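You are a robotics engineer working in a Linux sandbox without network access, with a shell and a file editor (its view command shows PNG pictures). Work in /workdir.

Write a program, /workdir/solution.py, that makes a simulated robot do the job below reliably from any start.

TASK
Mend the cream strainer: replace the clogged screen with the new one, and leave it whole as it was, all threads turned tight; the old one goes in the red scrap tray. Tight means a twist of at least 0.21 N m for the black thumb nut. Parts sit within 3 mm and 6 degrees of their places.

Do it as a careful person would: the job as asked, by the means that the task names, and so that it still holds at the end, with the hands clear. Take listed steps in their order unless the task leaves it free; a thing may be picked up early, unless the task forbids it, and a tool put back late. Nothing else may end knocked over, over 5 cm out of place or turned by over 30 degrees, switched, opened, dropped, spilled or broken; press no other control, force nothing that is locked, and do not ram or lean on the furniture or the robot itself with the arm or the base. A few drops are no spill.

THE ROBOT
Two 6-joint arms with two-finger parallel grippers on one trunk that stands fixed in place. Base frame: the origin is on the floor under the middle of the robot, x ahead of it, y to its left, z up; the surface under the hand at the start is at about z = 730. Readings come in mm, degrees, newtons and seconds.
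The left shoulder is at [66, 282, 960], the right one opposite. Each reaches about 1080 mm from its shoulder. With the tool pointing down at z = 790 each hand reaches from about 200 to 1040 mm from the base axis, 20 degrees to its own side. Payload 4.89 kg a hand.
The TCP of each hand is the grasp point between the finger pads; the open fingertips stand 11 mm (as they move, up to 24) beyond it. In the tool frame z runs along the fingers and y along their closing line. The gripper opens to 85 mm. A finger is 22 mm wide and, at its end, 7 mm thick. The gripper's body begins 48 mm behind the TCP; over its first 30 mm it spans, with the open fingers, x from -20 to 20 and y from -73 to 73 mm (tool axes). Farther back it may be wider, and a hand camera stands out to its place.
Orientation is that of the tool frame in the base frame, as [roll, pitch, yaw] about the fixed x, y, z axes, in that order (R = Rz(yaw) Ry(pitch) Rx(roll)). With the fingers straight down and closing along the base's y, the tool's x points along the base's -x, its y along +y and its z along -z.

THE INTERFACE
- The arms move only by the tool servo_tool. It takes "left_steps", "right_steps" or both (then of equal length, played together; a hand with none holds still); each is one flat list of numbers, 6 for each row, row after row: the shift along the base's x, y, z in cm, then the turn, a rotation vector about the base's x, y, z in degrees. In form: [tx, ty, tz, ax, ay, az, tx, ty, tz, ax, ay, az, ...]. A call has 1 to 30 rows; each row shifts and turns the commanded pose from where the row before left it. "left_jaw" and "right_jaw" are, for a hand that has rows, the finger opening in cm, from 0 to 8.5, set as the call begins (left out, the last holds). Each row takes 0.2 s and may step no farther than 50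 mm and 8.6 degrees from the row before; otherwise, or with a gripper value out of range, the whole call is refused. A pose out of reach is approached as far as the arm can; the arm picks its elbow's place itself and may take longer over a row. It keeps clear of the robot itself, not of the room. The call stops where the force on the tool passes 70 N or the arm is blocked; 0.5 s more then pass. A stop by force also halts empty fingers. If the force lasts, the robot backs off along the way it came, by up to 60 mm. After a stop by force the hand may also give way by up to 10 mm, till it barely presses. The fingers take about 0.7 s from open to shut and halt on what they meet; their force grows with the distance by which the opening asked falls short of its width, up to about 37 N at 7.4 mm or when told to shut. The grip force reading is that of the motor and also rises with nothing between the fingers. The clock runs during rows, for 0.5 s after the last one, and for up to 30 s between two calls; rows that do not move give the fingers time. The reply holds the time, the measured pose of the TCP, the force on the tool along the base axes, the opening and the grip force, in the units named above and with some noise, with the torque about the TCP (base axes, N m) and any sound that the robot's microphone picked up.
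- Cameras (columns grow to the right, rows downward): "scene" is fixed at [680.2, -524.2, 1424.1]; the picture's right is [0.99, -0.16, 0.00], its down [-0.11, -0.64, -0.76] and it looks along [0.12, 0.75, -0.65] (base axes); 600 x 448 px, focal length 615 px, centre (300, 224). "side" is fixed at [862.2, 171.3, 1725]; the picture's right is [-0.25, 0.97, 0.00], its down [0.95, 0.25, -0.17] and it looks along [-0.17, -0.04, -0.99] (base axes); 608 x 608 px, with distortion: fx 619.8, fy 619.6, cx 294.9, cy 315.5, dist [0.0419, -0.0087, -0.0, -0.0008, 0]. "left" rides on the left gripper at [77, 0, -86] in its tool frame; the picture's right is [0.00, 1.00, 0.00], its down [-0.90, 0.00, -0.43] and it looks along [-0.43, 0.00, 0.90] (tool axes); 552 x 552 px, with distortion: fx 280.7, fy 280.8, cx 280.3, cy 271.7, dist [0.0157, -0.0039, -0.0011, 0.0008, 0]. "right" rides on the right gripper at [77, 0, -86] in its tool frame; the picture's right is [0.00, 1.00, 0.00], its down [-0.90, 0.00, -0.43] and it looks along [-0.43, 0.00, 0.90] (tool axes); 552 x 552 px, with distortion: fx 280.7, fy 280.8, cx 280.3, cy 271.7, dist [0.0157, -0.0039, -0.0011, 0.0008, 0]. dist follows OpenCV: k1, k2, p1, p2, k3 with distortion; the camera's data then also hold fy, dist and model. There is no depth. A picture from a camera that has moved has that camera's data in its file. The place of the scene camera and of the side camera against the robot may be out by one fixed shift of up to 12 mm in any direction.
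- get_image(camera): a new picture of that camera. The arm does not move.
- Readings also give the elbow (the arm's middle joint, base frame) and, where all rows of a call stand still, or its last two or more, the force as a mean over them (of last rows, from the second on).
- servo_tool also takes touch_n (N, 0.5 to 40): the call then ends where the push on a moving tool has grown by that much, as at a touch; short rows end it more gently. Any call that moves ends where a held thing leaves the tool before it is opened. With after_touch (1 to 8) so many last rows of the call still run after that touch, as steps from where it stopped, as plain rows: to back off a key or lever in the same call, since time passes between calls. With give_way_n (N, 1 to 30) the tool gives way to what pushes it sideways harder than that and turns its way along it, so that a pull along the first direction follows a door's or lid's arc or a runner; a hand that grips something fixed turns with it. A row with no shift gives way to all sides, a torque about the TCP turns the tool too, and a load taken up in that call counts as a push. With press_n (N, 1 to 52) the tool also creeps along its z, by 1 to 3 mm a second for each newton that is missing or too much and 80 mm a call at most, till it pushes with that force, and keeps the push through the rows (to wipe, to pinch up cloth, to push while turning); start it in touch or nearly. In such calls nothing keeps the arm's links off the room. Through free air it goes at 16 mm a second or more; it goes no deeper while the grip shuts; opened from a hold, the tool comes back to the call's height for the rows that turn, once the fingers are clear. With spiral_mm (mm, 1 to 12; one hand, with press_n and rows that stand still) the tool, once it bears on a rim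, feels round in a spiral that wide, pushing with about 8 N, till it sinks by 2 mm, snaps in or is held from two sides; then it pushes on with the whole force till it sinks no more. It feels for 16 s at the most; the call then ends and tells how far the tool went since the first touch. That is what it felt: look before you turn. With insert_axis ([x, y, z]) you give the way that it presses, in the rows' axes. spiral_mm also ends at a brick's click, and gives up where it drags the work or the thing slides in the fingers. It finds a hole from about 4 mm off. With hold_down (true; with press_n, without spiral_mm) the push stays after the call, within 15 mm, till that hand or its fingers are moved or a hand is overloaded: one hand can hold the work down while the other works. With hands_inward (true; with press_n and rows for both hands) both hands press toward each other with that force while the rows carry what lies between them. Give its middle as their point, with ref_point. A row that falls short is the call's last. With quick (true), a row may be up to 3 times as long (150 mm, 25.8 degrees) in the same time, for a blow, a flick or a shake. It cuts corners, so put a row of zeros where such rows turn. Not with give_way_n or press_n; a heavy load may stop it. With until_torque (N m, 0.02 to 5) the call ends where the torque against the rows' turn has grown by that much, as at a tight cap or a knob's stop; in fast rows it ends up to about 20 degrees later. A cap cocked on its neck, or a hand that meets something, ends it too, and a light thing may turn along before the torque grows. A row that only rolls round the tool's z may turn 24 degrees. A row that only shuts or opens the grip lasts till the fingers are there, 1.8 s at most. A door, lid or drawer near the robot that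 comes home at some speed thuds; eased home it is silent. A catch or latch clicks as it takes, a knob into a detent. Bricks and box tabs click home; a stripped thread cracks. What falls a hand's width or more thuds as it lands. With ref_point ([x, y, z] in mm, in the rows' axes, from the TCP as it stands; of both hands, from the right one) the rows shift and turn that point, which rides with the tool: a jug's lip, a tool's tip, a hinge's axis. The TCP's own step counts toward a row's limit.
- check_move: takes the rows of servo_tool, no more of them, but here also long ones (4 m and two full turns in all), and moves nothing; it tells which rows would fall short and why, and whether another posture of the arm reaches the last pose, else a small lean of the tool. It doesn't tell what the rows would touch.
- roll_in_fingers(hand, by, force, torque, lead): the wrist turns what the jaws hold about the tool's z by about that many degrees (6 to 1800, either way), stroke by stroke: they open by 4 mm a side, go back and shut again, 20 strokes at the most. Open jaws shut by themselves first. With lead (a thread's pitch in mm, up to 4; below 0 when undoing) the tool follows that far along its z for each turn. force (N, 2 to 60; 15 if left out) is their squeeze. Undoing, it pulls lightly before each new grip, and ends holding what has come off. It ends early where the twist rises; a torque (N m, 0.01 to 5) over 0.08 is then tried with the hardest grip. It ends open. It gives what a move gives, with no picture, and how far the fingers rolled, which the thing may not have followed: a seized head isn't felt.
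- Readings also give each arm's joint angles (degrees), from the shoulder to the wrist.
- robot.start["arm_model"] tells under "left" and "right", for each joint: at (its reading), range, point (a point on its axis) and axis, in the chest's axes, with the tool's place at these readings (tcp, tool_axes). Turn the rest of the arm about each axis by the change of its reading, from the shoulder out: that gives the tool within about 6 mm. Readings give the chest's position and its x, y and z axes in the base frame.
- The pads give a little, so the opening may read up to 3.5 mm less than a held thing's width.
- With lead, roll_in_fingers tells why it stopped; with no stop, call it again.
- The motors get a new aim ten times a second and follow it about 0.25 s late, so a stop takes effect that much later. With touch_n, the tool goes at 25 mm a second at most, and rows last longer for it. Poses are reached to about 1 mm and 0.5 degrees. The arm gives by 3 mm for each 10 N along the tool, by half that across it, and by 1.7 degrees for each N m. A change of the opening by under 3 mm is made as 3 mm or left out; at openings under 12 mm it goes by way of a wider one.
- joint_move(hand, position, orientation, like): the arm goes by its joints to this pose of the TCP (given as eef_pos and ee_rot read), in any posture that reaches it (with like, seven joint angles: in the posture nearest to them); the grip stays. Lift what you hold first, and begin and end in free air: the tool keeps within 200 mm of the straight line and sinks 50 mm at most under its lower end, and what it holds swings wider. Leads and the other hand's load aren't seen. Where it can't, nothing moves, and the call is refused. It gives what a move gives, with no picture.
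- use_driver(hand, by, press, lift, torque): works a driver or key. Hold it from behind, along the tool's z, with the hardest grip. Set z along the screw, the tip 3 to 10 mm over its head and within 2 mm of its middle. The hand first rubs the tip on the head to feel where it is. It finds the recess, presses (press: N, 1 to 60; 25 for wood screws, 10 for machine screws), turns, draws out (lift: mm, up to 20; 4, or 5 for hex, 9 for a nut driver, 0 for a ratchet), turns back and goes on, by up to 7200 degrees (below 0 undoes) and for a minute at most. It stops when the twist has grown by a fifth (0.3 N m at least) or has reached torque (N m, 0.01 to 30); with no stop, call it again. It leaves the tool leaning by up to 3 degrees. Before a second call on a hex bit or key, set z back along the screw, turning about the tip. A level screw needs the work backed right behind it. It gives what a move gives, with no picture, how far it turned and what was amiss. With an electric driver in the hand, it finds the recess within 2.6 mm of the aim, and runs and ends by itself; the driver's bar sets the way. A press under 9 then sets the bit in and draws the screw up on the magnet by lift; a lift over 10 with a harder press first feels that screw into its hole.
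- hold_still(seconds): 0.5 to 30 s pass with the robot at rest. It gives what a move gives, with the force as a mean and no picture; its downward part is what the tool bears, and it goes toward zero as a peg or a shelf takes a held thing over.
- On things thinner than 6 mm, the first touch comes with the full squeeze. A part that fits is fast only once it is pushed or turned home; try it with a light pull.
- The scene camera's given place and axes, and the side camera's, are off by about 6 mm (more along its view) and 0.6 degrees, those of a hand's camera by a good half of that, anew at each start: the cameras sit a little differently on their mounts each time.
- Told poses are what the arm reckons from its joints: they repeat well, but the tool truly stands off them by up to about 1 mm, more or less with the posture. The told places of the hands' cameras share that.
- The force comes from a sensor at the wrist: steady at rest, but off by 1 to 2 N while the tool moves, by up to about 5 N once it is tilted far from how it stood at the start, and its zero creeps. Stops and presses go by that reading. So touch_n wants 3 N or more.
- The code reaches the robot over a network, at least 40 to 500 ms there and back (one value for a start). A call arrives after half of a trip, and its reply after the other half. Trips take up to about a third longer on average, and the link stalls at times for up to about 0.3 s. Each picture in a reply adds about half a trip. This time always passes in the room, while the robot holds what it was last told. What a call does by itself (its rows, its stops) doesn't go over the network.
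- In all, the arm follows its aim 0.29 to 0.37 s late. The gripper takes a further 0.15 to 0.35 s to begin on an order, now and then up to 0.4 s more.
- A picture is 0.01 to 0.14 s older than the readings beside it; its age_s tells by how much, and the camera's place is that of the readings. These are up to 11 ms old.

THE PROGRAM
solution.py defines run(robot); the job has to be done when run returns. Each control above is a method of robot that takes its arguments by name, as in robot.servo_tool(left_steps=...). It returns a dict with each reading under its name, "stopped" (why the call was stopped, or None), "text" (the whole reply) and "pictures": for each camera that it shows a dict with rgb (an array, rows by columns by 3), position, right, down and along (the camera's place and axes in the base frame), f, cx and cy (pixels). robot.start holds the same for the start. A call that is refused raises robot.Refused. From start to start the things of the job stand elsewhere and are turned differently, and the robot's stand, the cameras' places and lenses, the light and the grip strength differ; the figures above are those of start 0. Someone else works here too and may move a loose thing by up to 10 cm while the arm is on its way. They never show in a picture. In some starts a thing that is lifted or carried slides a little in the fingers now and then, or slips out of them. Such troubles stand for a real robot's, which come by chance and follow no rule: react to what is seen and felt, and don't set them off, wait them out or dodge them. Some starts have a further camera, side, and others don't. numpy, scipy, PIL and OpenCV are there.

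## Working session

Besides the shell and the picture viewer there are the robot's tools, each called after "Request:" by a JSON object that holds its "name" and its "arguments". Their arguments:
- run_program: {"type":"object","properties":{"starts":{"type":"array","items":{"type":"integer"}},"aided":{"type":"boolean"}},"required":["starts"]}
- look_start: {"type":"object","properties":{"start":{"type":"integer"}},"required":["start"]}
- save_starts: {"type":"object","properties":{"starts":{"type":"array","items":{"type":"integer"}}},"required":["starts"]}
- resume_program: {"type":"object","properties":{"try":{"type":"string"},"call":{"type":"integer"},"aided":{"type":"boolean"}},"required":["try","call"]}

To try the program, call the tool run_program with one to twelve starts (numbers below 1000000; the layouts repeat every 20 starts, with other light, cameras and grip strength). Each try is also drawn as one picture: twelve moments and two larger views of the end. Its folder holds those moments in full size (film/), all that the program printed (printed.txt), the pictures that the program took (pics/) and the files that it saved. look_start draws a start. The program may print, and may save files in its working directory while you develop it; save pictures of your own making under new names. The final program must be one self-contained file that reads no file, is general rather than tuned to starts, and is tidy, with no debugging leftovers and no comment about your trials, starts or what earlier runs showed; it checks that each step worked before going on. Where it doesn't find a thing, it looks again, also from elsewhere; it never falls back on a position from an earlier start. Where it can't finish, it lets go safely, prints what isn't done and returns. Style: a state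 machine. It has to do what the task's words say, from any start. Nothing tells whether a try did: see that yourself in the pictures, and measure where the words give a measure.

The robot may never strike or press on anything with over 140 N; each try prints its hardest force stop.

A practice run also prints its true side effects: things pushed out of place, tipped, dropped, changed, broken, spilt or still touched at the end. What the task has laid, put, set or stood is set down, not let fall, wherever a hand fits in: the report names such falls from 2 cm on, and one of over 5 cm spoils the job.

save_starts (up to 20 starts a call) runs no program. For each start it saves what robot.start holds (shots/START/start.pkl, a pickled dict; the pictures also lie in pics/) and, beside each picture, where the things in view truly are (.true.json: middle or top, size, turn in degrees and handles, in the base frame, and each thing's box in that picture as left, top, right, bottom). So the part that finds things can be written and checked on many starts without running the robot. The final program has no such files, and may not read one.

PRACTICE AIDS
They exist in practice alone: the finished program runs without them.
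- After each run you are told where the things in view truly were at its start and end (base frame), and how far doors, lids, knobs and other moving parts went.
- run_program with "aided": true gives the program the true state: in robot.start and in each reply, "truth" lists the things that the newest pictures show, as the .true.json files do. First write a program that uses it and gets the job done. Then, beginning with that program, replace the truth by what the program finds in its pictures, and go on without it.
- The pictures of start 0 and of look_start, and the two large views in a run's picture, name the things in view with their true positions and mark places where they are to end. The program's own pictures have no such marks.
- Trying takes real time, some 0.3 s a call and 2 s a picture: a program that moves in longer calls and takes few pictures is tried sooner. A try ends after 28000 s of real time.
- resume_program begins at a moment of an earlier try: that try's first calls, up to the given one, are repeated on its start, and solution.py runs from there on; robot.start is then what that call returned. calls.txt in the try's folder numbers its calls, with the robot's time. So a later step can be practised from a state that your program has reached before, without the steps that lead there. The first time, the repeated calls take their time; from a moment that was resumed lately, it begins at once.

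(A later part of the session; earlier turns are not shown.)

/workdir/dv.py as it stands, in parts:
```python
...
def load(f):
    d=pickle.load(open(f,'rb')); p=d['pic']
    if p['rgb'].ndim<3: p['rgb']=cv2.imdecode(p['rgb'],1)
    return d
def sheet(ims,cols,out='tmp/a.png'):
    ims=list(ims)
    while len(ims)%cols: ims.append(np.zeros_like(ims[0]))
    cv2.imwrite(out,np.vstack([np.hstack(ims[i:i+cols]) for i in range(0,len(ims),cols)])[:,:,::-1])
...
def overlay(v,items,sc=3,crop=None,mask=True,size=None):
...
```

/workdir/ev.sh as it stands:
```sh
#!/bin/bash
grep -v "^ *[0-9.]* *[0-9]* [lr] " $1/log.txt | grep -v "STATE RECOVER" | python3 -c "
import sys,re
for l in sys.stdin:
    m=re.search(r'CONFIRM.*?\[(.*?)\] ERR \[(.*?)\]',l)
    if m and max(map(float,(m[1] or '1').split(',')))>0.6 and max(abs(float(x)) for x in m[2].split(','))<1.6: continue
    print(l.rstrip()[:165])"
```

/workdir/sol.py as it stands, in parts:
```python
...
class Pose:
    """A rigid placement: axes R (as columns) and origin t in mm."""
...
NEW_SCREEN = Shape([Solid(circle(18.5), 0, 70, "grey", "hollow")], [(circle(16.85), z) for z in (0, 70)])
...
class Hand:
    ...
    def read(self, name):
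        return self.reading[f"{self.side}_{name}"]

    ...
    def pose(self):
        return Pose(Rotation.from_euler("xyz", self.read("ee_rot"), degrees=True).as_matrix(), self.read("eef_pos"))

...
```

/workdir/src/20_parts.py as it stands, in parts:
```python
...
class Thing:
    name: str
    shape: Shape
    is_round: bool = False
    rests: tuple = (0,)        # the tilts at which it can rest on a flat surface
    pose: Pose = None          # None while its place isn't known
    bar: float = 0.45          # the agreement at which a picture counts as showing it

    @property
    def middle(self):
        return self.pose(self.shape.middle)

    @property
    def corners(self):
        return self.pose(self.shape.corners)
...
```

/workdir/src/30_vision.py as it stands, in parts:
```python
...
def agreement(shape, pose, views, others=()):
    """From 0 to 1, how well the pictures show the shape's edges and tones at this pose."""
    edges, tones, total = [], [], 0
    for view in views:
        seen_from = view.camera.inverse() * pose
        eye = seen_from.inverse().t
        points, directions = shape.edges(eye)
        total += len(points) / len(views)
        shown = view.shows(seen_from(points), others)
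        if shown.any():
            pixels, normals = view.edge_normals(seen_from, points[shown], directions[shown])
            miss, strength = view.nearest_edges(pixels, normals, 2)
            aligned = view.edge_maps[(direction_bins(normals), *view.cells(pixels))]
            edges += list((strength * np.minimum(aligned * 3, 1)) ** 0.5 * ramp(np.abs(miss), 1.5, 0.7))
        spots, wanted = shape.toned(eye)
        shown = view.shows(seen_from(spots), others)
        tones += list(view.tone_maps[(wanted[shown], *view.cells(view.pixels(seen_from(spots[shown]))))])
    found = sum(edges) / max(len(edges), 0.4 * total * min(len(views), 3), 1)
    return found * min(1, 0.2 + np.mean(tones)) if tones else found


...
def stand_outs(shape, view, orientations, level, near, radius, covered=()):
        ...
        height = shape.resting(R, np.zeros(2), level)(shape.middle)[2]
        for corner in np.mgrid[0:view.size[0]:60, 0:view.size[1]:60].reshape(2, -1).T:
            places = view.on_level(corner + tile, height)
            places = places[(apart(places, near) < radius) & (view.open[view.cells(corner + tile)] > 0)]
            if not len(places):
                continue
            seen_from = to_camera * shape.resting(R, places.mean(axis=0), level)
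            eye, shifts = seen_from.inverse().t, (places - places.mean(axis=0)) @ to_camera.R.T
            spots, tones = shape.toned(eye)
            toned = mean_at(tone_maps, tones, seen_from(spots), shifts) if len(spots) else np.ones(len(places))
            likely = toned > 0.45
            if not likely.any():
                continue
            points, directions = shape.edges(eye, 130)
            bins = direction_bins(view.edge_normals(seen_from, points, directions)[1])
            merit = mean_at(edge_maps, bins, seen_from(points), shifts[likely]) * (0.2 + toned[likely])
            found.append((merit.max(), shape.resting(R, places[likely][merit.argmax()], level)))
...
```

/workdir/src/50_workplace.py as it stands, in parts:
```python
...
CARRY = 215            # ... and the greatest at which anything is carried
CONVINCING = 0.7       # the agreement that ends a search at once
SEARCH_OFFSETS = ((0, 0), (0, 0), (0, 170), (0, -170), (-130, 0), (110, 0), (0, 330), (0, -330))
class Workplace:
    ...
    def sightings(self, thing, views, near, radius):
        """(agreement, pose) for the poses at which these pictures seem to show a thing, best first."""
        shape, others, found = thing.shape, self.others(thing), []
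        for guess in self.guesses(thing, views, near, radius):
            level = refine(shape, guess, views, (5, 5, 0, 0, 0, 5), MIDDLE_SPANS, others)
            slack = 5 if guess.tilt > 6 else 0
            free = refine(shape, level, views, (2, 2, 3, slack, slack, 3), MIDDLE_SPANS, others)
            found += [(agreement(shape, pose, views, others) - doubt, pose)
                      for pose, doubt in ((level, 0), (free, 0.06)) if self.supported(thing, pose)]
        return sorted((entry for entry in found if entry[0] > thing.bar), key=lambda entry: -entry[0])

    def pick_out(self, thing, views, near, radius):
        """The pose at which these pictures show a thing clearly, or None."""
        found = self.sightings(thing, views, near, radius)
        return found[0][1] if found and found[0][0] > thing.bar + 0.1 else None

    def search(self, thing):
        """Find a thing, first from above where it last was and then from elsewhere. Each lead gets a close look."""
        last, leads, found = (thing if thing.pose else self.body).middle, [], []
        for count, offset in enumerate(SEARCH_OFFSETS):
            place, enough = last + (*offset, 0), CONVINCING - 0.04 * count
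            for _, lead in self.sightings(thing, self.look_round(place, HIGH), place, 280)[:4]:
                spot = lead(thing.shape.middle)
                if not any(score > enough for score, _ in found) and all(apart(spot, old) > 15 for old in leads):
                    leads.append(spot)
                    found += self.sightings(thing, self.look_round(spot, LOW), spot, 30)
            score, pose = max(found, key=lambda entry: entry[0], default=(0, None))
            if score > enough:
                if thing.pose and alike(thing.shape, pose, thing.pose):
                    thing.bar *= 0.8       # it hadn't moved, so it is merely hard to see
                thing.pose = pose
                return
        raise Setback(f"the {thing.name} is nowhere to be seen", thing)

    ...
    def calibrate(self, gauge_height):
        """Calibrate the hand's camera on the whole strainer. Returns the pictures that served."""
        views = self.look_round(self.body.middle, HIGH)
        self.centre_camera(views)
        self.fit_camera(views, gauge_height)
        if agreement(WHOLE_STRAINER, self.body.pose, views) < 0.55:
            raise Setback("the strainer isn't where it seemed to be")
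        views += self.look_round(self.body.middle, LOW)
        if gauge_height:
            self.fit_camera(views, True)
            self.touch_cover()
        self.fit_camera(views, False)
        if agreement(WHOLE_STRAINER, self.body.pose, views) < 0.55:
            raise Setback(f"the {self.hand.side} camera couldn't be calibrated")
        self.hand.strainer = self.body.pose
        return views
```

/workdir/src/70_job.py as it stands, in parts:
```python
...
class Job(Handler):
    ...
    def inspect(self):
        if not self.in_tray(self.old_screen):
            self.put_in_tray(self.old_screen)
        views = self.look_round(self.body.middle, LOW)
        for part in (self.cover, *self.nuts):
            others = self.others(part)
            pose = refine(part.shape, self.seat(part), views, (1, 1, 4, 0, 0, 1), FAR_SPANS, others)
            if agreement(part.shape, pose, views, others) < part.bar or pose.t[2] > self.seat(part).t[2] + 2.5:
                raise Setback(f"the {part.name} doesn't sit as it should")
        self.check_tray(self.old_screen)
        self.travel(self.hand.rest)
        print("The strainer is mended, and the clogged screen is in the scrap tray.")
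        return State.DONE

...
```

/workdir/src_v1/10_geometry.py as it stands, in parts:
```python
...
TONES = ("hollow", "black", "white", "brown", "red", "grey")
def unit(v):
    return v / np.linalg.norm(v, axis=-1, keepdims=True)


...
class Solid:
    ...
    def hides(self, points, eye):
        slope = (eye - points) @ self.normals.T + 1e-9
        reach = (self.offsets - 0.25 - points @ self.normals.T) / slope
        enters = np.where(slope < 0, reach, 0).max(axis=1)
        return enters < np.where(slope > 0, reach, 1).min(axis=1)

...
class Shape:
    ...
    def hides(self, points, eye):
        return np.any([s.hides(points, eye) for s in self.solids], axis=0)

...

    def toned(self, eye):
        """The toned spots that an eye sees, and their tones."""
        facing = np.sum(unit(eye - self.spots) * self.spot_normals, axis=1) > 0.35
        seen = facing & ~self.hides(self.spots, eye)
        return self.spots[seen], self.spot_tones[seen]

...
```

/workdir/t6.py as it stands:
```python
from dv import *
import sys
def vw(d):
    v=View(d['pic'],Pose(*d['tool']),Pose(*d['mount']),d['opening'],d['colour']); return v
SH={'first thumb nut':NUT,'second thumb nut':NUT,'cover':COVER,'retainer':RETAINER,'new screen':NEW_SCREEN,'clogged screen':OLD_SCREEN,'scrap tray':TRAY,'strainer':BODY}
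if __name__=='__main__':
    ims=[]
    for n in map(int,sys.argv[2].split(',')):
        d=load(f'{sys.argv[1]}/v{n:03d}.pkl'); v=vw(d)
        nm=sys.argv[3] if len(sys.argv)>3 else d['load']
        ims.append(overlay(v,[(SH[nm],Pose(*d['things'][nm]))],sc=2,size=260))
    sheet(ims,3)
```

Request:
{"name": "resume_program", "arguments": {"try": "010_start0", "call": 192, "aided": true}}

```text
start 0: the program ran to its end; ended at 1330 s after 313 calls; force stops 0; side effects: none; picture: runs/013_start0/film.png
truly, at the start (base frame, mm): new screen middle [797.0, 216.0, 765.0], turned -70.0 degrees; strainer cover middle [750.0, 105.0, 825.0], turned -90.0 degrees; black thumb nut middle [750.0, 163.0, 832.0], turned -90.0 degrees; black thumb nut middle [750.0, 47.0, 832.0], turned -90.0 degrees; scrap top [815.0, -17.0, 734.0], turned 4.0 degrees; pink mould sleeve middle [700.0, -280.0, 752.0], turned -90.0 degrees; blue mould sleeve middle [750.0, -280.0, 752.0], turned -90.0 degrees; filling plate middle [615.0, -313.0, 737.0], turned -90.0 degrees; blue mould sleeve middle [700.0, -330.0, 752.0], turned -90.0 degrees; dial thermometer middle [799.0, -331.0, 763.0], turned -90.0 degrees; pink mould sleeve middle [750.0, -330.0, 752.0], turned -90.0 degrees; red scrap tray middle [815.0, -17.0, 745.0], turned 4.0 degrees; blue eye shadow middle [665.0, 454.0, 734.0], turned -90.0 degrees; sleeve rack middle [750.0, -330.0, 741.0], turned -90.0 degrees; brown eye shadow middle [727.0, 454.0, 734.0], turned -90.0 degrees; pink mould sleeve middle [700.0, -380.0, 752.0], turned -90.0 degrees
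truly, at the end (base frame, mm): new screen middle [718.0, 249.0, 749.0], turned -100.0 degrees; screen retainer middle [627.0, 253.0, 741.0], turned -75.0 degrees; strainer cover middle [644.0, -35.0, 747.0], turned -62.0 degrees; black thumb nut middle [646.0, 99.0, 748.0], turned -75.0 degrees; black thumb nut middle [655.0, 180.0, 748.0], turned 144.0 degrees; clogged screen middle [814.0, -19.0, 769.0], turned -90.0 degrees; scrap top [815.0, -17.0, 734.0], turned 4.0 degrees; red scrap tray middle [815.0, -17.0, 745.0], turned 4.0 degrees; blue eye shadow middle [665.0, 454.0, 734.0], turned -90.0 degrees; brown eye shadow middle [727.0, 454.0, 734.0], turned -90.0 degrees; filling plate middle [615.0, -313.0, 737.0], turned -90.0 degrees; pink mould sleeve middle [700.0, -280.0, 752.0], turned -90.0 degrees; green eye shadow middle [789.0, 454.0, 734.0], turned -90.0 degrees; drip pan middle [618.0, -565.0, 735.0], turned -90.0 degrees; pink mould sleeve middle [700.0, -380.0, 752.0], turned -90.0 degrees; blue mould sleeve middle [750.0, -280.0, 752.0], turned -90.0 degrees
Setback in 'fit the new screen': the new screen isn't where it was
Setback in 'fit the new screen': the new screen isn't where it was
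Setback in 'fit the new screen': the new screen isn't where it was
sim 1330.3 real 1168 pics 99
```

```bash
cd /workdir && ./ev.sh runs/013_start0
```

```text
   0.0 STATE TEST second thumb nut
 478.0 DROPPED second thumb nut
 491.3 PICK [3, 4, 5] second thumb nut 0.89 [0.53, 0.51] [679.0, 216.0, 748.0]
 509.5 PICK [6, 7, 8] second thumb nut 0.87 [] [679.0, 215.0, 748.0]
 509.5 GRASP second thumb nut lean 45 w 16 cost 1 rights True
 516.7 CONFIRM 9 second thumb nut [0.88, 0.88]
 521.3 CONFIRM 10 second thumb nut [0.79, 0.79]
 524.4 CONFIRM 11 second thumb nut [0.76, 0.76]
 557.5 DOWN [-0.7, -0.4, -1.1]
 570.4 PICK [12, 13, 14] second thumb nut 0.83 [0.45] [606.0, 174.0, 742.0] ERR [-0.4, 0.0, 0.0] tilt 77/77 yaw -7.5/160.0
 570.4 GRASP second thumb nut lean 30 w 28 cost 23 rights True
 611.0 DOWN [-1.0, -0.1, -0.4]
 623.6 PICK [18, 19, 20] second thumb nut 0.93 [] [652.0, 179.0, 748.0] ERR [-0.6, 0.3, 0.2] tilt 0/0 yaw 0.1/144.0
 655.9 DOWN [0.7, 0.2, 0.2]
 655.9 STATE TEST new screen
 684.6 DROPPED new screen
 697.5 PICK [27, 28, 29] new screen 0.88 [0.5] [718.0, 249.0, 749.0] ERR [-0.0, -0.2, -0.3] tilt 90/90 yaw 80.4/-100.0
 735.7 PICK [30, 31, 32] new screen 0.85 [0.68, 0.63] [718.0, 249.0, 749.0] ERR [0.0, -0.1, -0.3] tilt 90/90 yaw 80.7/-100.0
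 735.7 GRASP new screen lean 30 w 37 cost 1 rights True
 752.8 SETBACK the new screen isn't where it was [0.21, 0.21] view 35 ERR [0.2, -0.6, -0.3] tilt 90/90 yaw 80.4/-100.0
 767.0 PICK [36, 37, 38] new screen 0.93 [0.57, 0.54] [718.0, 249.0, 749.0] ERR [-0.0, -0.2, -0.3] tilt 90/90 yaw 80.5/-100.0
 803.5 PICK [39, 40, 41] new screen 0.85 [0.67, 0.67] [718.0, 249.0, 749.0] ERR [0.1, -0.1, -0.3] tilt 90/90 yaw 80.7/-100.0
 803.5 GRASP new screen lean 30 w 37 cost 1 rights True
 820.2 SETBACK the new screen isn't where it was [0.18, 0.18] view 44 ERR [0.1, -0.7, -0.3] tilt 90/90 yaw 80.4/-100.0
 834.4 PICK [45, 46, 47] new screen 0.93 [0.54, 0.53] [718.0, 249.0, 749.0] ERR [-0.1, 0.1, -0.3] tilt 90/90 yaw 80.5/-100.0
 867.6 PICK [48, 49, 50] new screen 0.87 [0.67, 0.67] [718.0, 249.0, 749.0] ERR [0.0, -0.1, -0.3] tilt 90/90 yaw -99.3/-100.0
 867.6 GRASP new screen lean 30 w 37 cost 1 rights True
 882.9 SETBACK the new screen isn't where it was [0.2, 0.2] view 53 ERR [0.3, -0.5, -0.3] tilt 90/90 yaw -99.6/-100.0
 882.9 GIVE UP
 882.9 STATE TEST cover
 897.1 PICK [54, 55, 56] new screen 0.92 [0.48, 0.43] [718.0, 249.0, 749.0] ERR [-0.1, -0.1, -0.3] tilt 90/90 yaw -99.5/-100.0
 933.1 PICK [57, 58, 59] new screen 0.86 [0.68, 0.66] [718.0, 249.0, 749.0] ERR [-0.1, -0.1, -0.3] tilt 90/90 yaw 80.7/-100.0
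 970.7 DROPPED cover
 983.9 PICK [63, 64, 65] cover 0.92 [0.47] [655.0, -91.0, 747.0] ERR [-0.1, 0.3, 0.2] tilt 0/0 yaw 177.8/-2.0
1024.1 PICK [66, 67, 68] cover 0.9 [] [655.0, -91.0, 747.0] ERR [-0.2, 0.2, 0.2] tilt 0/0 yaw 177.9/-2.0
1066.2 DOWN [-1.3, 0.8, 0.0]
1066.2 STATE TEST first thumb nut
1098.9 DROPPED first thumb nut
1112.3 PICK [75, 76, 77] first thumb nut 0.93 [0.45] [620.0, 100.0, 748.0] ERR [0.6, 0.5, 0.2] tilt 180/180 yaw 0.2/-139.0
1131.9 PICK [78, 79, 80] first thumb nut 0.84 [] [619.0, 99.0, 748.0] ERR [0.4, 0.3, 0.2] tilt 180/180 yaw 0.8/-139.0
1131.9 GRASP first thumb nut lean 45 w 16 cost 1 rights True
1175.4 DOWN [1.2, 0.1, -2.1]
1188.3 PICK [84, 85, 86] first thumb nut 0.85 [] [644.0, 98.0, 742.0] ERR [0.4, -0.4, 0.0] tilt 77/77 yaw 150.3/-43.0
1188.3 GRASP first thumb nut lean 15 w 28 cost 1 rights False
1236.2 DOWN [0.0, 0.3, -0.2]
1236.2 GRASP first thumb nut lean 30 w 28 cost 2 rights True
1285.2 DOWN [0.8, -0.6, -0.5]
1297.9 PICK [93, 94, 95] first thumb nut 0.94 [] [646.0, 99.0, 748.0] ERR [-0.2, 0.1, 0.2] tilt 0/0 yaw -0.8/-75.0
1330.3 DOWN [1.0, 0.2, 0.0]
```

```bash
cd /workdir && grep "CONFIRM 3[345] " runs/013_start0/log.txt; python3 - <<'E'
from t6 import *
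ims=[]
for n in (33,34,35):
    d=load(f'runs/013_start0/v{n:03d}.pkl'); v=vw(d)
    ims.append(overlay(v,[(NEW_SCREEN,Pose(*d['things']['new screen']))],sc=1))
sheet(ims,3)
E
```

```text
 744.5 CONFIRM 33 new screen [0.73, 0.73] ERR [-0.0, -0.7, -0.3] tilt 90/90 yaw 80.7/-100.0
 749.1 CONFIRM 34 new screen [0.73, 0.73] ERR [0.2, -0.6, -0.3] tilt 90/90 yaw 80.4/-100.0
```

View /workdir/tmp/a.png

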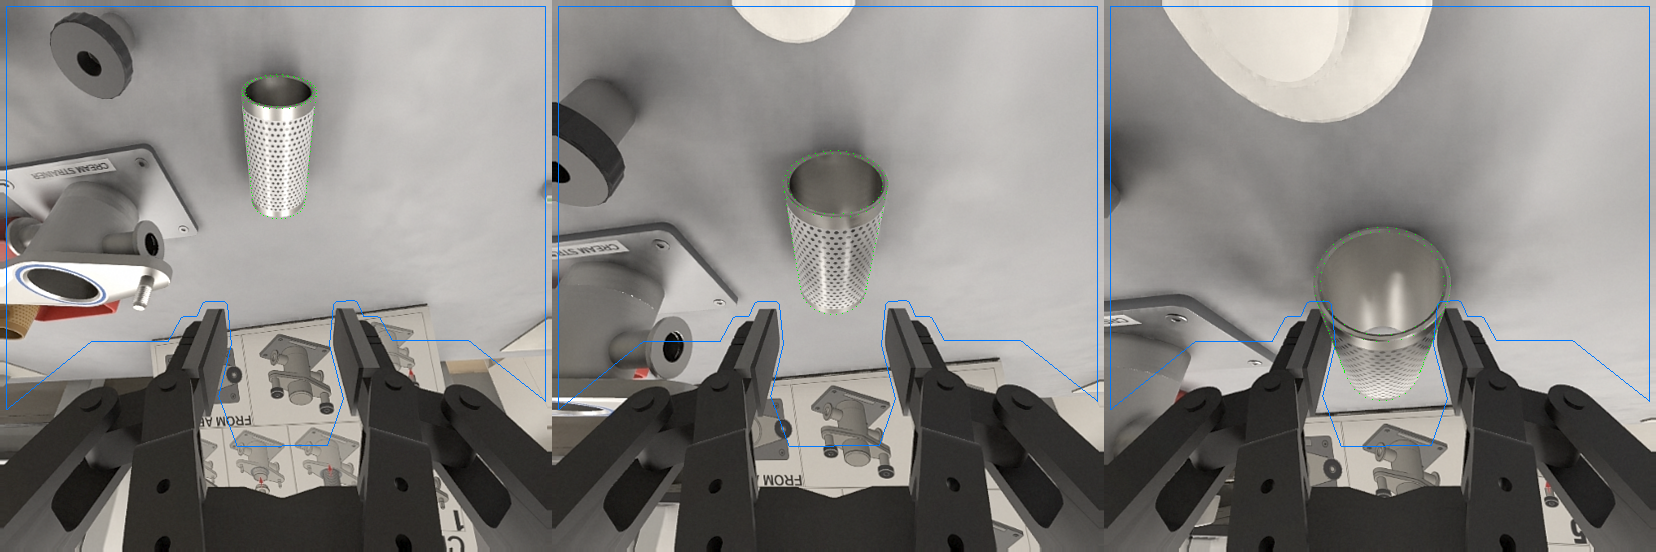

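```bash
cd /workdir && python3 - <<'E'
def sub(f,a,b,n=1):
    s=open(f).read(); assert s.count(a)==n,(f,a,s.count(a)); open(f,'w').write(s.replace(a,b))
sub('src/10_geometry.py','''    def toned(self, eye):
        """The toned spots that an eye sees, and their tones."""
        facing = np.sum(unit(eye - self.spots) * self.spot_normals, axis=1) > 0.35
        seen = facing & ~self.hides(self.spots, eye)
''','''    def toned(self, eye, R):
        """The toned spots that an eye sees, and their tones. A hollow is dark only where it opens upward."""
        facing = np.sum(unit(eye - self.spots) * self.spot_normals, axis=1) > 0.35
        lit = (self.spot_tones == TONES.index("hollow")) & (self.spot_normals @ R[2] < 0.7)
        seen = facing & ~lit & ~self.hides(self.spots, eye)
''')
sub('src/30_vision.py','shape.toned(eye)\n        shown','shape.toned(eye, pose.R)\n        shown')
sub('src/30_vision.py','spots, tones = shape.toned(eye)','spots, tones = shape.toned(eye, R)')
W='src/50_workplace.py'
sub(W,'if entry[0] > thing.bar)','if entry[0] > PLAUSIBLE)')
sub(W,'found[0][0] > thing.bar + 0.1','found[0][0] > CLEAR')
sub(W,'thing.bar *= 0.8 ','thing.bar *= 0.5 ')
sub(W,'CONVINCING = 0.7       # the agreement that ends a search at once','PLAUSIBLE, CLEAR, CONVINCING = 0.42, 0.55, 0.7      # degrees of agreement with the pictures')
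sub(W,'views) < 0.55:','views) < CLEAR:',2)
sub('src/20_parts.py','# the agreement at which a picture counts as showing it','# the agreement at which a picture counts as showing it in its place')
sub('src/70_job.py','views, others) < part.bar or','views, others) < PLAUSIBLE or')
E
./build.sh final; python3 - <<'E'
from t6 import *
d=load('runs/013_start0/v035.pkl'); print(agreement(NEW_SCREEN,Pose(*d['things']['new screen']),[vw(d)]))
E
```

```text
0.740399900194549
```

Request:
{"name": "run_program", "arguments": {"starts": [104,107]}}

```text
start 104: the program ran to its end; ended at 641 s after 74 calls; force stops 0; side effects: none; picture: runs/014_start104/film.png
truly, at the start (base frame, mm): new screen middle [832.0, 112.0, 765.0], turned 110.0 degrees; strainer cover middle [700.0, 55.0, 825.0], turned -90.0 degrees; black thumb nut middle [700.0, 113.0, 832.0], turned -90.0 degrees; black thumb nut middle [700.0, -3.0, 832.0], turned -90.0 degrees; scrap top [689.0, -93.0, 734.0], turned 13.0 degrees; pink mould sleeve middle [650.0, -330.0, 752.0], turned -90.0 degrees; blue mould sleeve middle [700.0, -330.0, 752.0], turned -90.0 degrees; dial thermometer middle [749.0, -381.0, 763.0], turned -90.0 degrees; blue mould sleeve middle [650.0, -380.0, 752.0], turned -90.0 degrees; pink mould sleeve middle [700.0, -380.0, 752.0], turned -90.0 degrees; filling plate middle [565.0, -363.0, 737.0], turned -90.0 degrees; sleeve rack middle [700.0, -380.0, 741.0], turned -90.0 degrees; pink mould sleeve middle [650.0, -430.0, 752.0], turned -90.0 degrees; red scrap tray middle [689.0, -93.0, 745.0], turned 13.0 degrees; blue mould sleeve middle [700.0, -430.0, 752.0], turned -90.0 degrees; blue eye shadow middle [615.0, 404.0, 734.0], turned -90.0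 degrees
truly, at the end (base frame, mm): new screen middle [832.0, 112.0, 765.0], turned 110.0 degrees; strainer cover middle [700.0, 55.0, 825.0], turned -90.0 degrees; black thumb nut middle [700.0, 113.0, 832.0], turned -90.0 degrees; black thumb nut middle [700.0, -3.0, 832.0], turned -90.0 degrees; scrap top [689.0, -93.0, 734.0], turned 13.0 degrees; filling plate middle [565.0, -363.0, 737.0], turned -90.0 degrees; blue eye shadow middle [615.0, 404.0, 734.0], turned -90.0 degrees; pink mould sleeve middle [650.0, -430.0, 752.0], turned -90.0 degrees; grey eye shadow middle [615.0, 461.0, 734.0], turned -90.0 degrees; blue mould sleeve middle [650.0, -380.0, 752.0], turned -90.0 degrees; pink mould sleeve middle [650.0, -330.0, 752.0], turned -90.0 degrees; gold eye shadow middle [615.0, 518.0, 734.0], turned -90.0 degrees; blue mould sleeve middle [700.0, -430.0, 752.0], turned -90.0 degrees; pink eye shadow middle [615.0, 575.0, 734.0], turned -90.0 degrees; pink mould sleeve middle [700.0, -380.0, 752.0], turned -90.0 degrees; brown eye shadow middle [677.0, 404.0, 734.0], turned -90.0 degrees
Setback in 'find the strainer': the strainer is nowhere to be seen
Setback in 'find the strainer': the strainer is nowhere to be seen
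Setback in 'find the strainer': the strainer is nowhere to be seen
Setback in 'find the strainer': the strainer is nowhere to be seen
Setback in 'find the strainer': the strainer is nowhere to be seen
Setback in 'find the strainer': the strainer is nowhere to be seen
Not done: find the strainer; calibrate the cameras and survey the bench; find the scrap tray and the new screen; undo the thumb nuts; take off the cover; take out the retainer; put the clogged screen in the scrap tray; fit the new screen; fit the retainer; fit the cover; screw on the thumb nuts; tighten the thumb nuts; inspect the work

start 107: the program ran to its end; ended at 1253 s after 323 calls; force stops 0; side effects: none; picture: runs/014_start107/film.png
truly, at the start (base frame, mm): new screen middle [810.0, -50.0, 765.0], turned 131.0 degrees; strainer cover middle [700.0, 5.0, 825.0], turned -90.0 degrees; black thumb nut middle [700.0, 63.0, 832.0], turned -90.0 degrees; black thumb nut middle [700.0, -53.0, 832.0], turned -90.0 degrees; scrap top [760.0, -195.0, 734.0], turned -90.0 degrees; blue eye shadow middle [615.0, 354.0, 734.0], turned -90.0 degrees; brown eye shadow middle [677.0, 354.0, 734.0], turned -90.0 degrees; pink mould sleeve middle [650.0, -380.0, 752.0], turned -90.0 degrees; blue mould sleeve middle [700.0, -380.0, 752.0], turned -90.0 degrees; grey eye shadow middle [615.0, 411.0, 734.0], turned -90.0 degrees; green eye shadow middle [739.0, 354.0, 734.0], turned -90.0 degrees; blue mould sleeve middle [650.0, -430.0, 752.0], turned -90.0 degrees; cream eye shadow middle [677.0, 411.0, 734.0], turned -90.0 degrees; filling plate middle [565.0, -413.0, 737.0], turned -90.0 degrees; red scrap tray middle [760.0, -195.0, 745.0], turned -90.0 degrees; dial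 thermometer middle [749.0, -431.0, 763.0], turned -90.0 degrees
truly, at the end (base frame, mm): new screen middle [810.0, -50.0, 765.0], turned 131.0 degrees; strainer cover middle [700.0, 5.0, 825.0], turned -90.0 degrees; black thumb nut middle [700.0, 63.0, 832.0], turned -90.0 degrees; black thumb nut middle [700.0, -53.0, 832.0], turned -90.0 degrees; scrap top [760.0, -195.0, 734.0], turned -90.0 degrees; filling plate middle [565.0, -413.0, 737.0], turned -90.0 degrees; blue mould sleeve middle [650.0, -430.0, 752.0], turned -90.0 degrees; grey eye shadow middle [615.0, 411.0, 734.0], turned -90.0 degrees; pink mould sleeve middle [650.0, -380.0, 752.0], turned -90.0 degrees; gold eye shadow middle [615.0, 468.0, 734.0], turned -90.0 degrees; pink mould sleeve middle [650.0, -480.0, 752.0], turned -90.0 degrees; blue eye shadow middle [615.0, 354.0, 734.0], turned -90.0 degrees; pink eye shadow middle [615.0, 525.0, 734.0], turned -90.0 degrees; pink mould sleeve middle [700.0, -430.0, 752.0], turned -90.0 degrees; blue mould sleeve middle [700.0, -380.0, 752.0], turned -90.0 degrees; cream eye shadow middle [677.0, 411.0, 734.0], turned -90.0 degrees
Setback in 'find the scrap tray and the new screen': the scrap tray is nowhere to be seen
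Setback in 'find the scrap tray and the new screen': the scrap tray is nowhere to be seen
Setback in 'find the scrap tray and the new screen': the scrap tray is nowhere to be seen
Setback in 'find the scrap tray and the new screen': the scrap tray is nowhere to be seen
Setback in 'find the scrap tray and the new screen': the scrap tray is nowhere to be seen
Setback in 'find the scrap tray and the new screen': the scrap tray is nowhere to be seen
Not done: find the scrap tray and the new screen; undo the thumb nuts; take off the cover; take out the retainer; put the clogged screen in the scrap tray; fit the new screen; fit the retainer; fit the cover; screw on the thumb nuts; tighten the thumb nuts; inspect the work
```

```bash
cd /workdir && ls && ls runs && wc -l src/*.py && cat src/50_workplace.py
```

```text
build.sh
dev_shim.py
dv.py
ev.sh
exp1.py
lib0.py
mock.py
mont.py
pics
rs.py
runs
shots
sm.sh
sol.py
solution.py
src
src_v1
start0
t1.py
t10.py
t11.py
t12.py
t2.py
t3.py
t4.py
t5.py
t6.py
t7.py
t8.py
t9.py
tmp
x1.py
002_start12
003_start12
004_start12
005_start12
006_start12
007_start0
007_start1
007_start2
007_start3
007_start4
007_start5
008_start21
009_start3
010_start0
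010_start1
010_start12
010_start2
011_start0
012_start0
013_start0
014_start104
014_start107
   17 src/00_head.py
  205 src/10_geometry.py
   87 src/20_parts.py
   53 src/25_gripper.py
  238 src/30_vision.py
   45 src/35_bench.py
  164 src/40_hand.py
  207 src/50_workplace.py
  329 src/60_handling.py
  188 src/70_job.py
 1533 total

# ---------------------------------------------------------------- finding things

NOMINAL_BENCH = 730.0
HIGH, LOW = 300, 170   # the TCP's heights over the bench for wide and for close pictures
CARRY = 215            # ... and the greatest at which anything is carried
PLAUSIBLE, CLEAR, CONVINCING = 0.42, 0.55, 0.7      # degrees of agreement with the pictures
SEARCH_OFFSETS = ((0, 0), (0, 0), (0, 170), (0, -170), (-130, 0), (110, 0), (0, 330), (0, -330))


class Workplace:
    """What is known of the things on the bench, and the ways to look at them."""

    def __init__(self, robot):
        self.robot = robot
        self.hands = [Hand(robot, "left"), Hand(robot, "right")]
        self.hand = self.hands[0]
        self.z = NOMINAL_BENCH
        self.bench = None
        self.body = Thing("strainer", BODY)
        self.tray = Thing("scrap tray", TRAY)
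        self.nuts = [thumb_nut("first thumb nut", STUD), thumb_nut("second thumb nut", -STUD)]
        self.cover = Part("cover", COVER, False, (0, 97, 180), seat=(0, 0, FLANGE_TOP), entry=STUD_TOP,
                          hold=35, width=48, waists=((22, 48),))
        self.retainer = Part("retainer", RETAINER, True, (0, 73, 131, 180), seat=(0, 0, SCREEN_TOP - 8),
                             entry=SCREEN_TOP, hold=38, width=16, waists=((9.3, 37),))
        self.old_screen = screen("clogged screen", OLD_SCREEN)
        self.new_screen = screen("new screen", NEW_SCREEN)
        self.assembly = [*self.nuts, self.cover, self.retainer, self.old_screen]
        self.things = [self.body, self.tray, self.new_screen, *self.assembly]

    def others(self, thing=None):
        """The things with a known place, but for this one and the load."""
        return [other for other in self.things if other.pose and other not in (thing, self.hand.load)]

    def seat(self, part):
        return self.body.pose * Pose(t=part.seat)

    def on_strainer(self, part):
        return part.corners[:, 2].min() > self.z + 15 and apart(part.middle, self.body.middle) < 75

    def in_tray(self, part):
        return np.all(np.abs(self.tray.pose.inverse()(part.corners)[:, :2]) < (63, 53))

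    def use(self, hand):
        """Work with this hand from now on; the other one gets out of the way."""
        if hand is not self.hand:
            self.travel(self.hand.rest)
            self.hand = hand
            self.body.pose = hand.strainer or self.body.pose

    def travel(self, target, jaw=None):
        """Rise until the hand and its load clear everything, and cross to a pose or to above it."""
        hand = self.hand
        points = gripper_points(15)
        if hand.load:
            points = np.vstack([points, hand.in_hand(hand.load.shape.corners)])
        top = max((other.corners[:, 2].max() for other in self.others()), default=self.z + LOW)
        height = top + 15 - min((points @ R[2]).min() for R in (hand.pose.R, target.R))
        if hand.pose.t[2] < height - 2:
            hand.move(hand.pose.at_height(height), 20)
        hand.move(target.at_height(max(height, target.t[2])), 25 if hand.load else 40, jaw)

    def look_from(self, place, height, yaw):
        pose = self.hand.within_reach(Pose(pointing_down(yaw), (*place[:2], self.z + height)))
        self.travel(pose, None if self.hand.load else 85)
        return self.hand.look()

    def look_round(self, place, height):
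        """Three pictures from above a place, with the camera on three sides of it."""
        side = 1 if wrap(tool_yaw(self.hand.pose)) > 0 else -1
        return [self.look_from(place, height, side * yaw) for yaw in (90, 0, -90)]

    def confirm(self, thing, view=None):
        """Check in a picture that a thing is where it is thought to be, and correct its place."""
        views, others, shape = [view or self.hand.look()], self.others(thing), thing.shape
        seen_from = views[0].camera.inverse() * thing.pose
        if np.mean(views[0].shows(seen_from(shape.edges(seen_from.inverse().t)[0]), others)) < 0.2:
            return
        spread = (3, 3, 0, 0, 0, 0 if thing.is_round and thing.pose.tilt < 6 else 3)
        poses = [refine(shape, thing.pose, views, spread, spans, others) for spans in (NEAR_SPANS, FAR_SPANS)]
        score, pose = ranked(shape, poses, views, others)[0]
        if score < thing.bar:
            raise Setback(f"the {thing.name} isn't where it was", thing)
        thing.pose = pose

    def guesses(self, thing, views, near, radius):
        """The poses that look most like a thing: on the bench, on the strainer's top or in its seat."""
        shape, others, orientations = thing.shape, self.others(thing), list(thing.orientations())
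        covered = [other.pose(solid.corners) for other in others if other is not self.tray
                   for solid in other.shape.solids if solid.high > 5]
        sweeps, poses = [(self.z, near, radius, covered)], []
        if isinstance(thing, Part) and self.bench and apart(near, self.body.middle) < radius + 70:
            top = COVER_TOP if self.cover in others and self.on_strainer(self.cover) else FLANGE_TOP
            sweeps.append((self.z + top, self.body.middle, 70, ()))
            poses = [self.seat(thing).shifted(UP * rise) for rise in (0, 7)]
        found = [entry for view in views for sweep in sweeps for entry in stand_outs(shape, view, orientations, *sweep)]
        for _, pose in sorted(found, key=lambda entry: -entry[0]):
            middle = pose(shape.middle)
            taken = any(other.shape.distance(other.pose.inverse()(middle)) < 0 for other in others)
            astray = self.bench and thing is not self.tray and self.bench.margin(middle) < -35
            if not taken and not astray and not any(alike(shape, pose, other) for other in poses):
                poses.append(pose)
            if len(poses) == 14:
                break
        return poses

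    def supported(self, thing, pose):
        """Whether a thing could rest at this pose: on something, and sunk neither in the bench nor in the strainer."""
        if isinstance(thing, Part) and pose.tilt < 6 and apart(pose.t, self.seat(thing).t) < 5:
            return pose.t[2] > self.seat(thing).t[2] - 3
        points = pose(thing.shape.points)
        gaps = {other: other.gaps(points).min() for other in self.others(thing)}
        height = points[:, 2].min() - self.z
        return min(height, gaps.get(self.body, 0)) > -2.5 and min(height, *gaps.values(), 9) < 3

    def sightings(self, thing, views, near, radius):
        """(agreement, pose) for the poses at which these pictures seem to show a thing, best first."""
        shape, others, found = thing.shape, self.others(thing), []
        for guess in self.guesses(thing, views, near, radius):
            level = refine(shape, guess, views, (5, 5, 0, 0, 0, 5), MIDDLE_SPANS, others)
            slack = 5 if guess.tilt > 6 else 0
            free = refine(shape, level, views, (2, 2, 3, slack, slack, 3), MIDDLE_SPANS, others)
            found += [(agreement(shape, pose, views, others) - doubt, pose)
                      for pose, doubt in ((level, 0), (free, 0.06)) if self.supported(thing, pose)]
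        return sorted((entry for entry in found if entry[0] > PLAUSIBLE), key=lambda entry: -entry[0])

    def pick_out(self, thing, views, near, radius):
        """The pose at which these pictures show a thing clearly, or None."""
        found = self.sightings(thing, views, near, radius)
        return found[0][1] if found and found[0][0] > CLEAR else None

    def search(self, thing):
        """Find a thing, first from above where it last was and then from elsewhere. Each lead gets a close look."""
        last, leads, found = (thing if thing.pose else self.body).middle, [], []
        for count, offset in enumerate(SEARCH_OFFSETS):
            place, enough = last + (*offset, 0), CONVINCING - 0.04 * count
            for _, lead in self.sightings(thing, self.look_round(place, HIGH), place, 280)[:4]:
                spot = lead(thing.shape.middle)
                if not any(score > enough for score, _ in found) and all(apart(spot, old) > 15 for old in leads):
                    leads.append(spot)
                    found += self.sightings(thing, self.look_round(spot, LOW), spot, 30)
            score, pose = max(found, key=lambda entry: entry[0], default=(0, None))
            if score > enough:
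                if thing.pose and alike(thing.shape, pose, thing.pose):
                    thing.bar *= 0.5       # it hadn't moved, so it is merely hard to see
                thing.pose = pose
                return
        raise Setback(f"the {thing.name} is nowhere to be seen", thing)

    def fit_camera(self, views, free_height):
        """Fit the strainer's pose and the true place of this hand's camera to pictures from several sides."""
        strainer, mount = self.body.pose, self.hand.mount
        x = adjust(WHOLE_STRAINER, views,
                   lambda x, view: (view.tool * mount.nudged(x[6:])).inverse() * strainer.nudged(x[:6]),
                   (5, 5, 10 * free_height, 0, 0, 2, 3, 3, 3, 0.5, 0.5, 0.5), FAR_SPANS)
        self.place_strainer(strainer.nudged(x[:6]))
        self.set_mount(mount.nudged(x[6:]), views)

    def centre_camera(self, views):
        """Take out the camera's sideways error, which shows as the strainer circling when the hand turns."""
        strainer, seen = self.body.pose, []
        for view in views:
            found = stand_outs(WHOLE_STRAINER, view, [strainer.R], self.z, strainer.t, 30)
            if not found:
                raise Setback("the strainer isn't where it seemed to be")
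            seen.append(max(found, key=lambda entry: entry[0])[1].t[:2])
        terms = np.vstack([np.c_[np.eye(2), -view.tool.R[:2, :2]] for view in views])
        x = np.linalg.lstsq(terms, np.concatenate(seen), rcond=None)[0]
        self.place_strainer(Pose(strainer.R, (*x[:2], self.z)))
        self.set_mount(self.hand.mount.shifted((*x[2:], 0)), views)

    def set_mount(self, mount, views):
        for owner in (self.hand, *views):
            owner.mount = mount

    def place_strainer(self, pose):
        self.body.pose, self.z = pose, pose.t[2]
        for part in self.assembly:
            part.pose = self.seat(part)

    def touch_cover(self):
        """Take the bench's height from a touch on the cover."""
        hand, opening = self.hand, 20
        over = Pose(pointing_down(0), self.body.pose(UP * (DOME_TOP + fingertip(opening) + 12)))
        self.travel(over, opening)
        hand.move(over, 10)
        if not hand.feel(-UP * 24, 1, 4):
            raise Setback("the fingers didn't meet the cover")
        self.place_strainer(self.body.pose.at_height(hand.pose.t[2] - fingertip(opening) - DOME_TOP))

    def calibrate(self, gauge_height):
        """Calibrate the hand's camera on the whole strainer. Returns the pictures that served."""
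        views = self.look_round(self.body.middle, HIGH)
        self.centre_camera(views)
        self.fit_camera(views, gauge_height)
        if agreement(WHOLE_STRAINER, self.body.pose, views) < CLEAR:
            raise Setback("the strainer isn't where it seemed to be")
        views += self.look_round(self.body.middle, LOW)
        if gauge_height:
            self.fit_camera(views, True)
            self.touch_cover()
        self.fit_camera(views, False)
        if agreement(WHOLE_STRAINER, self.body.pose, views) < CLEAR:
            raise Setback(f"the {self.hand.side} camera couldn't be calibrated")
        self.hand.strainer = self.body.pose
        return views
```

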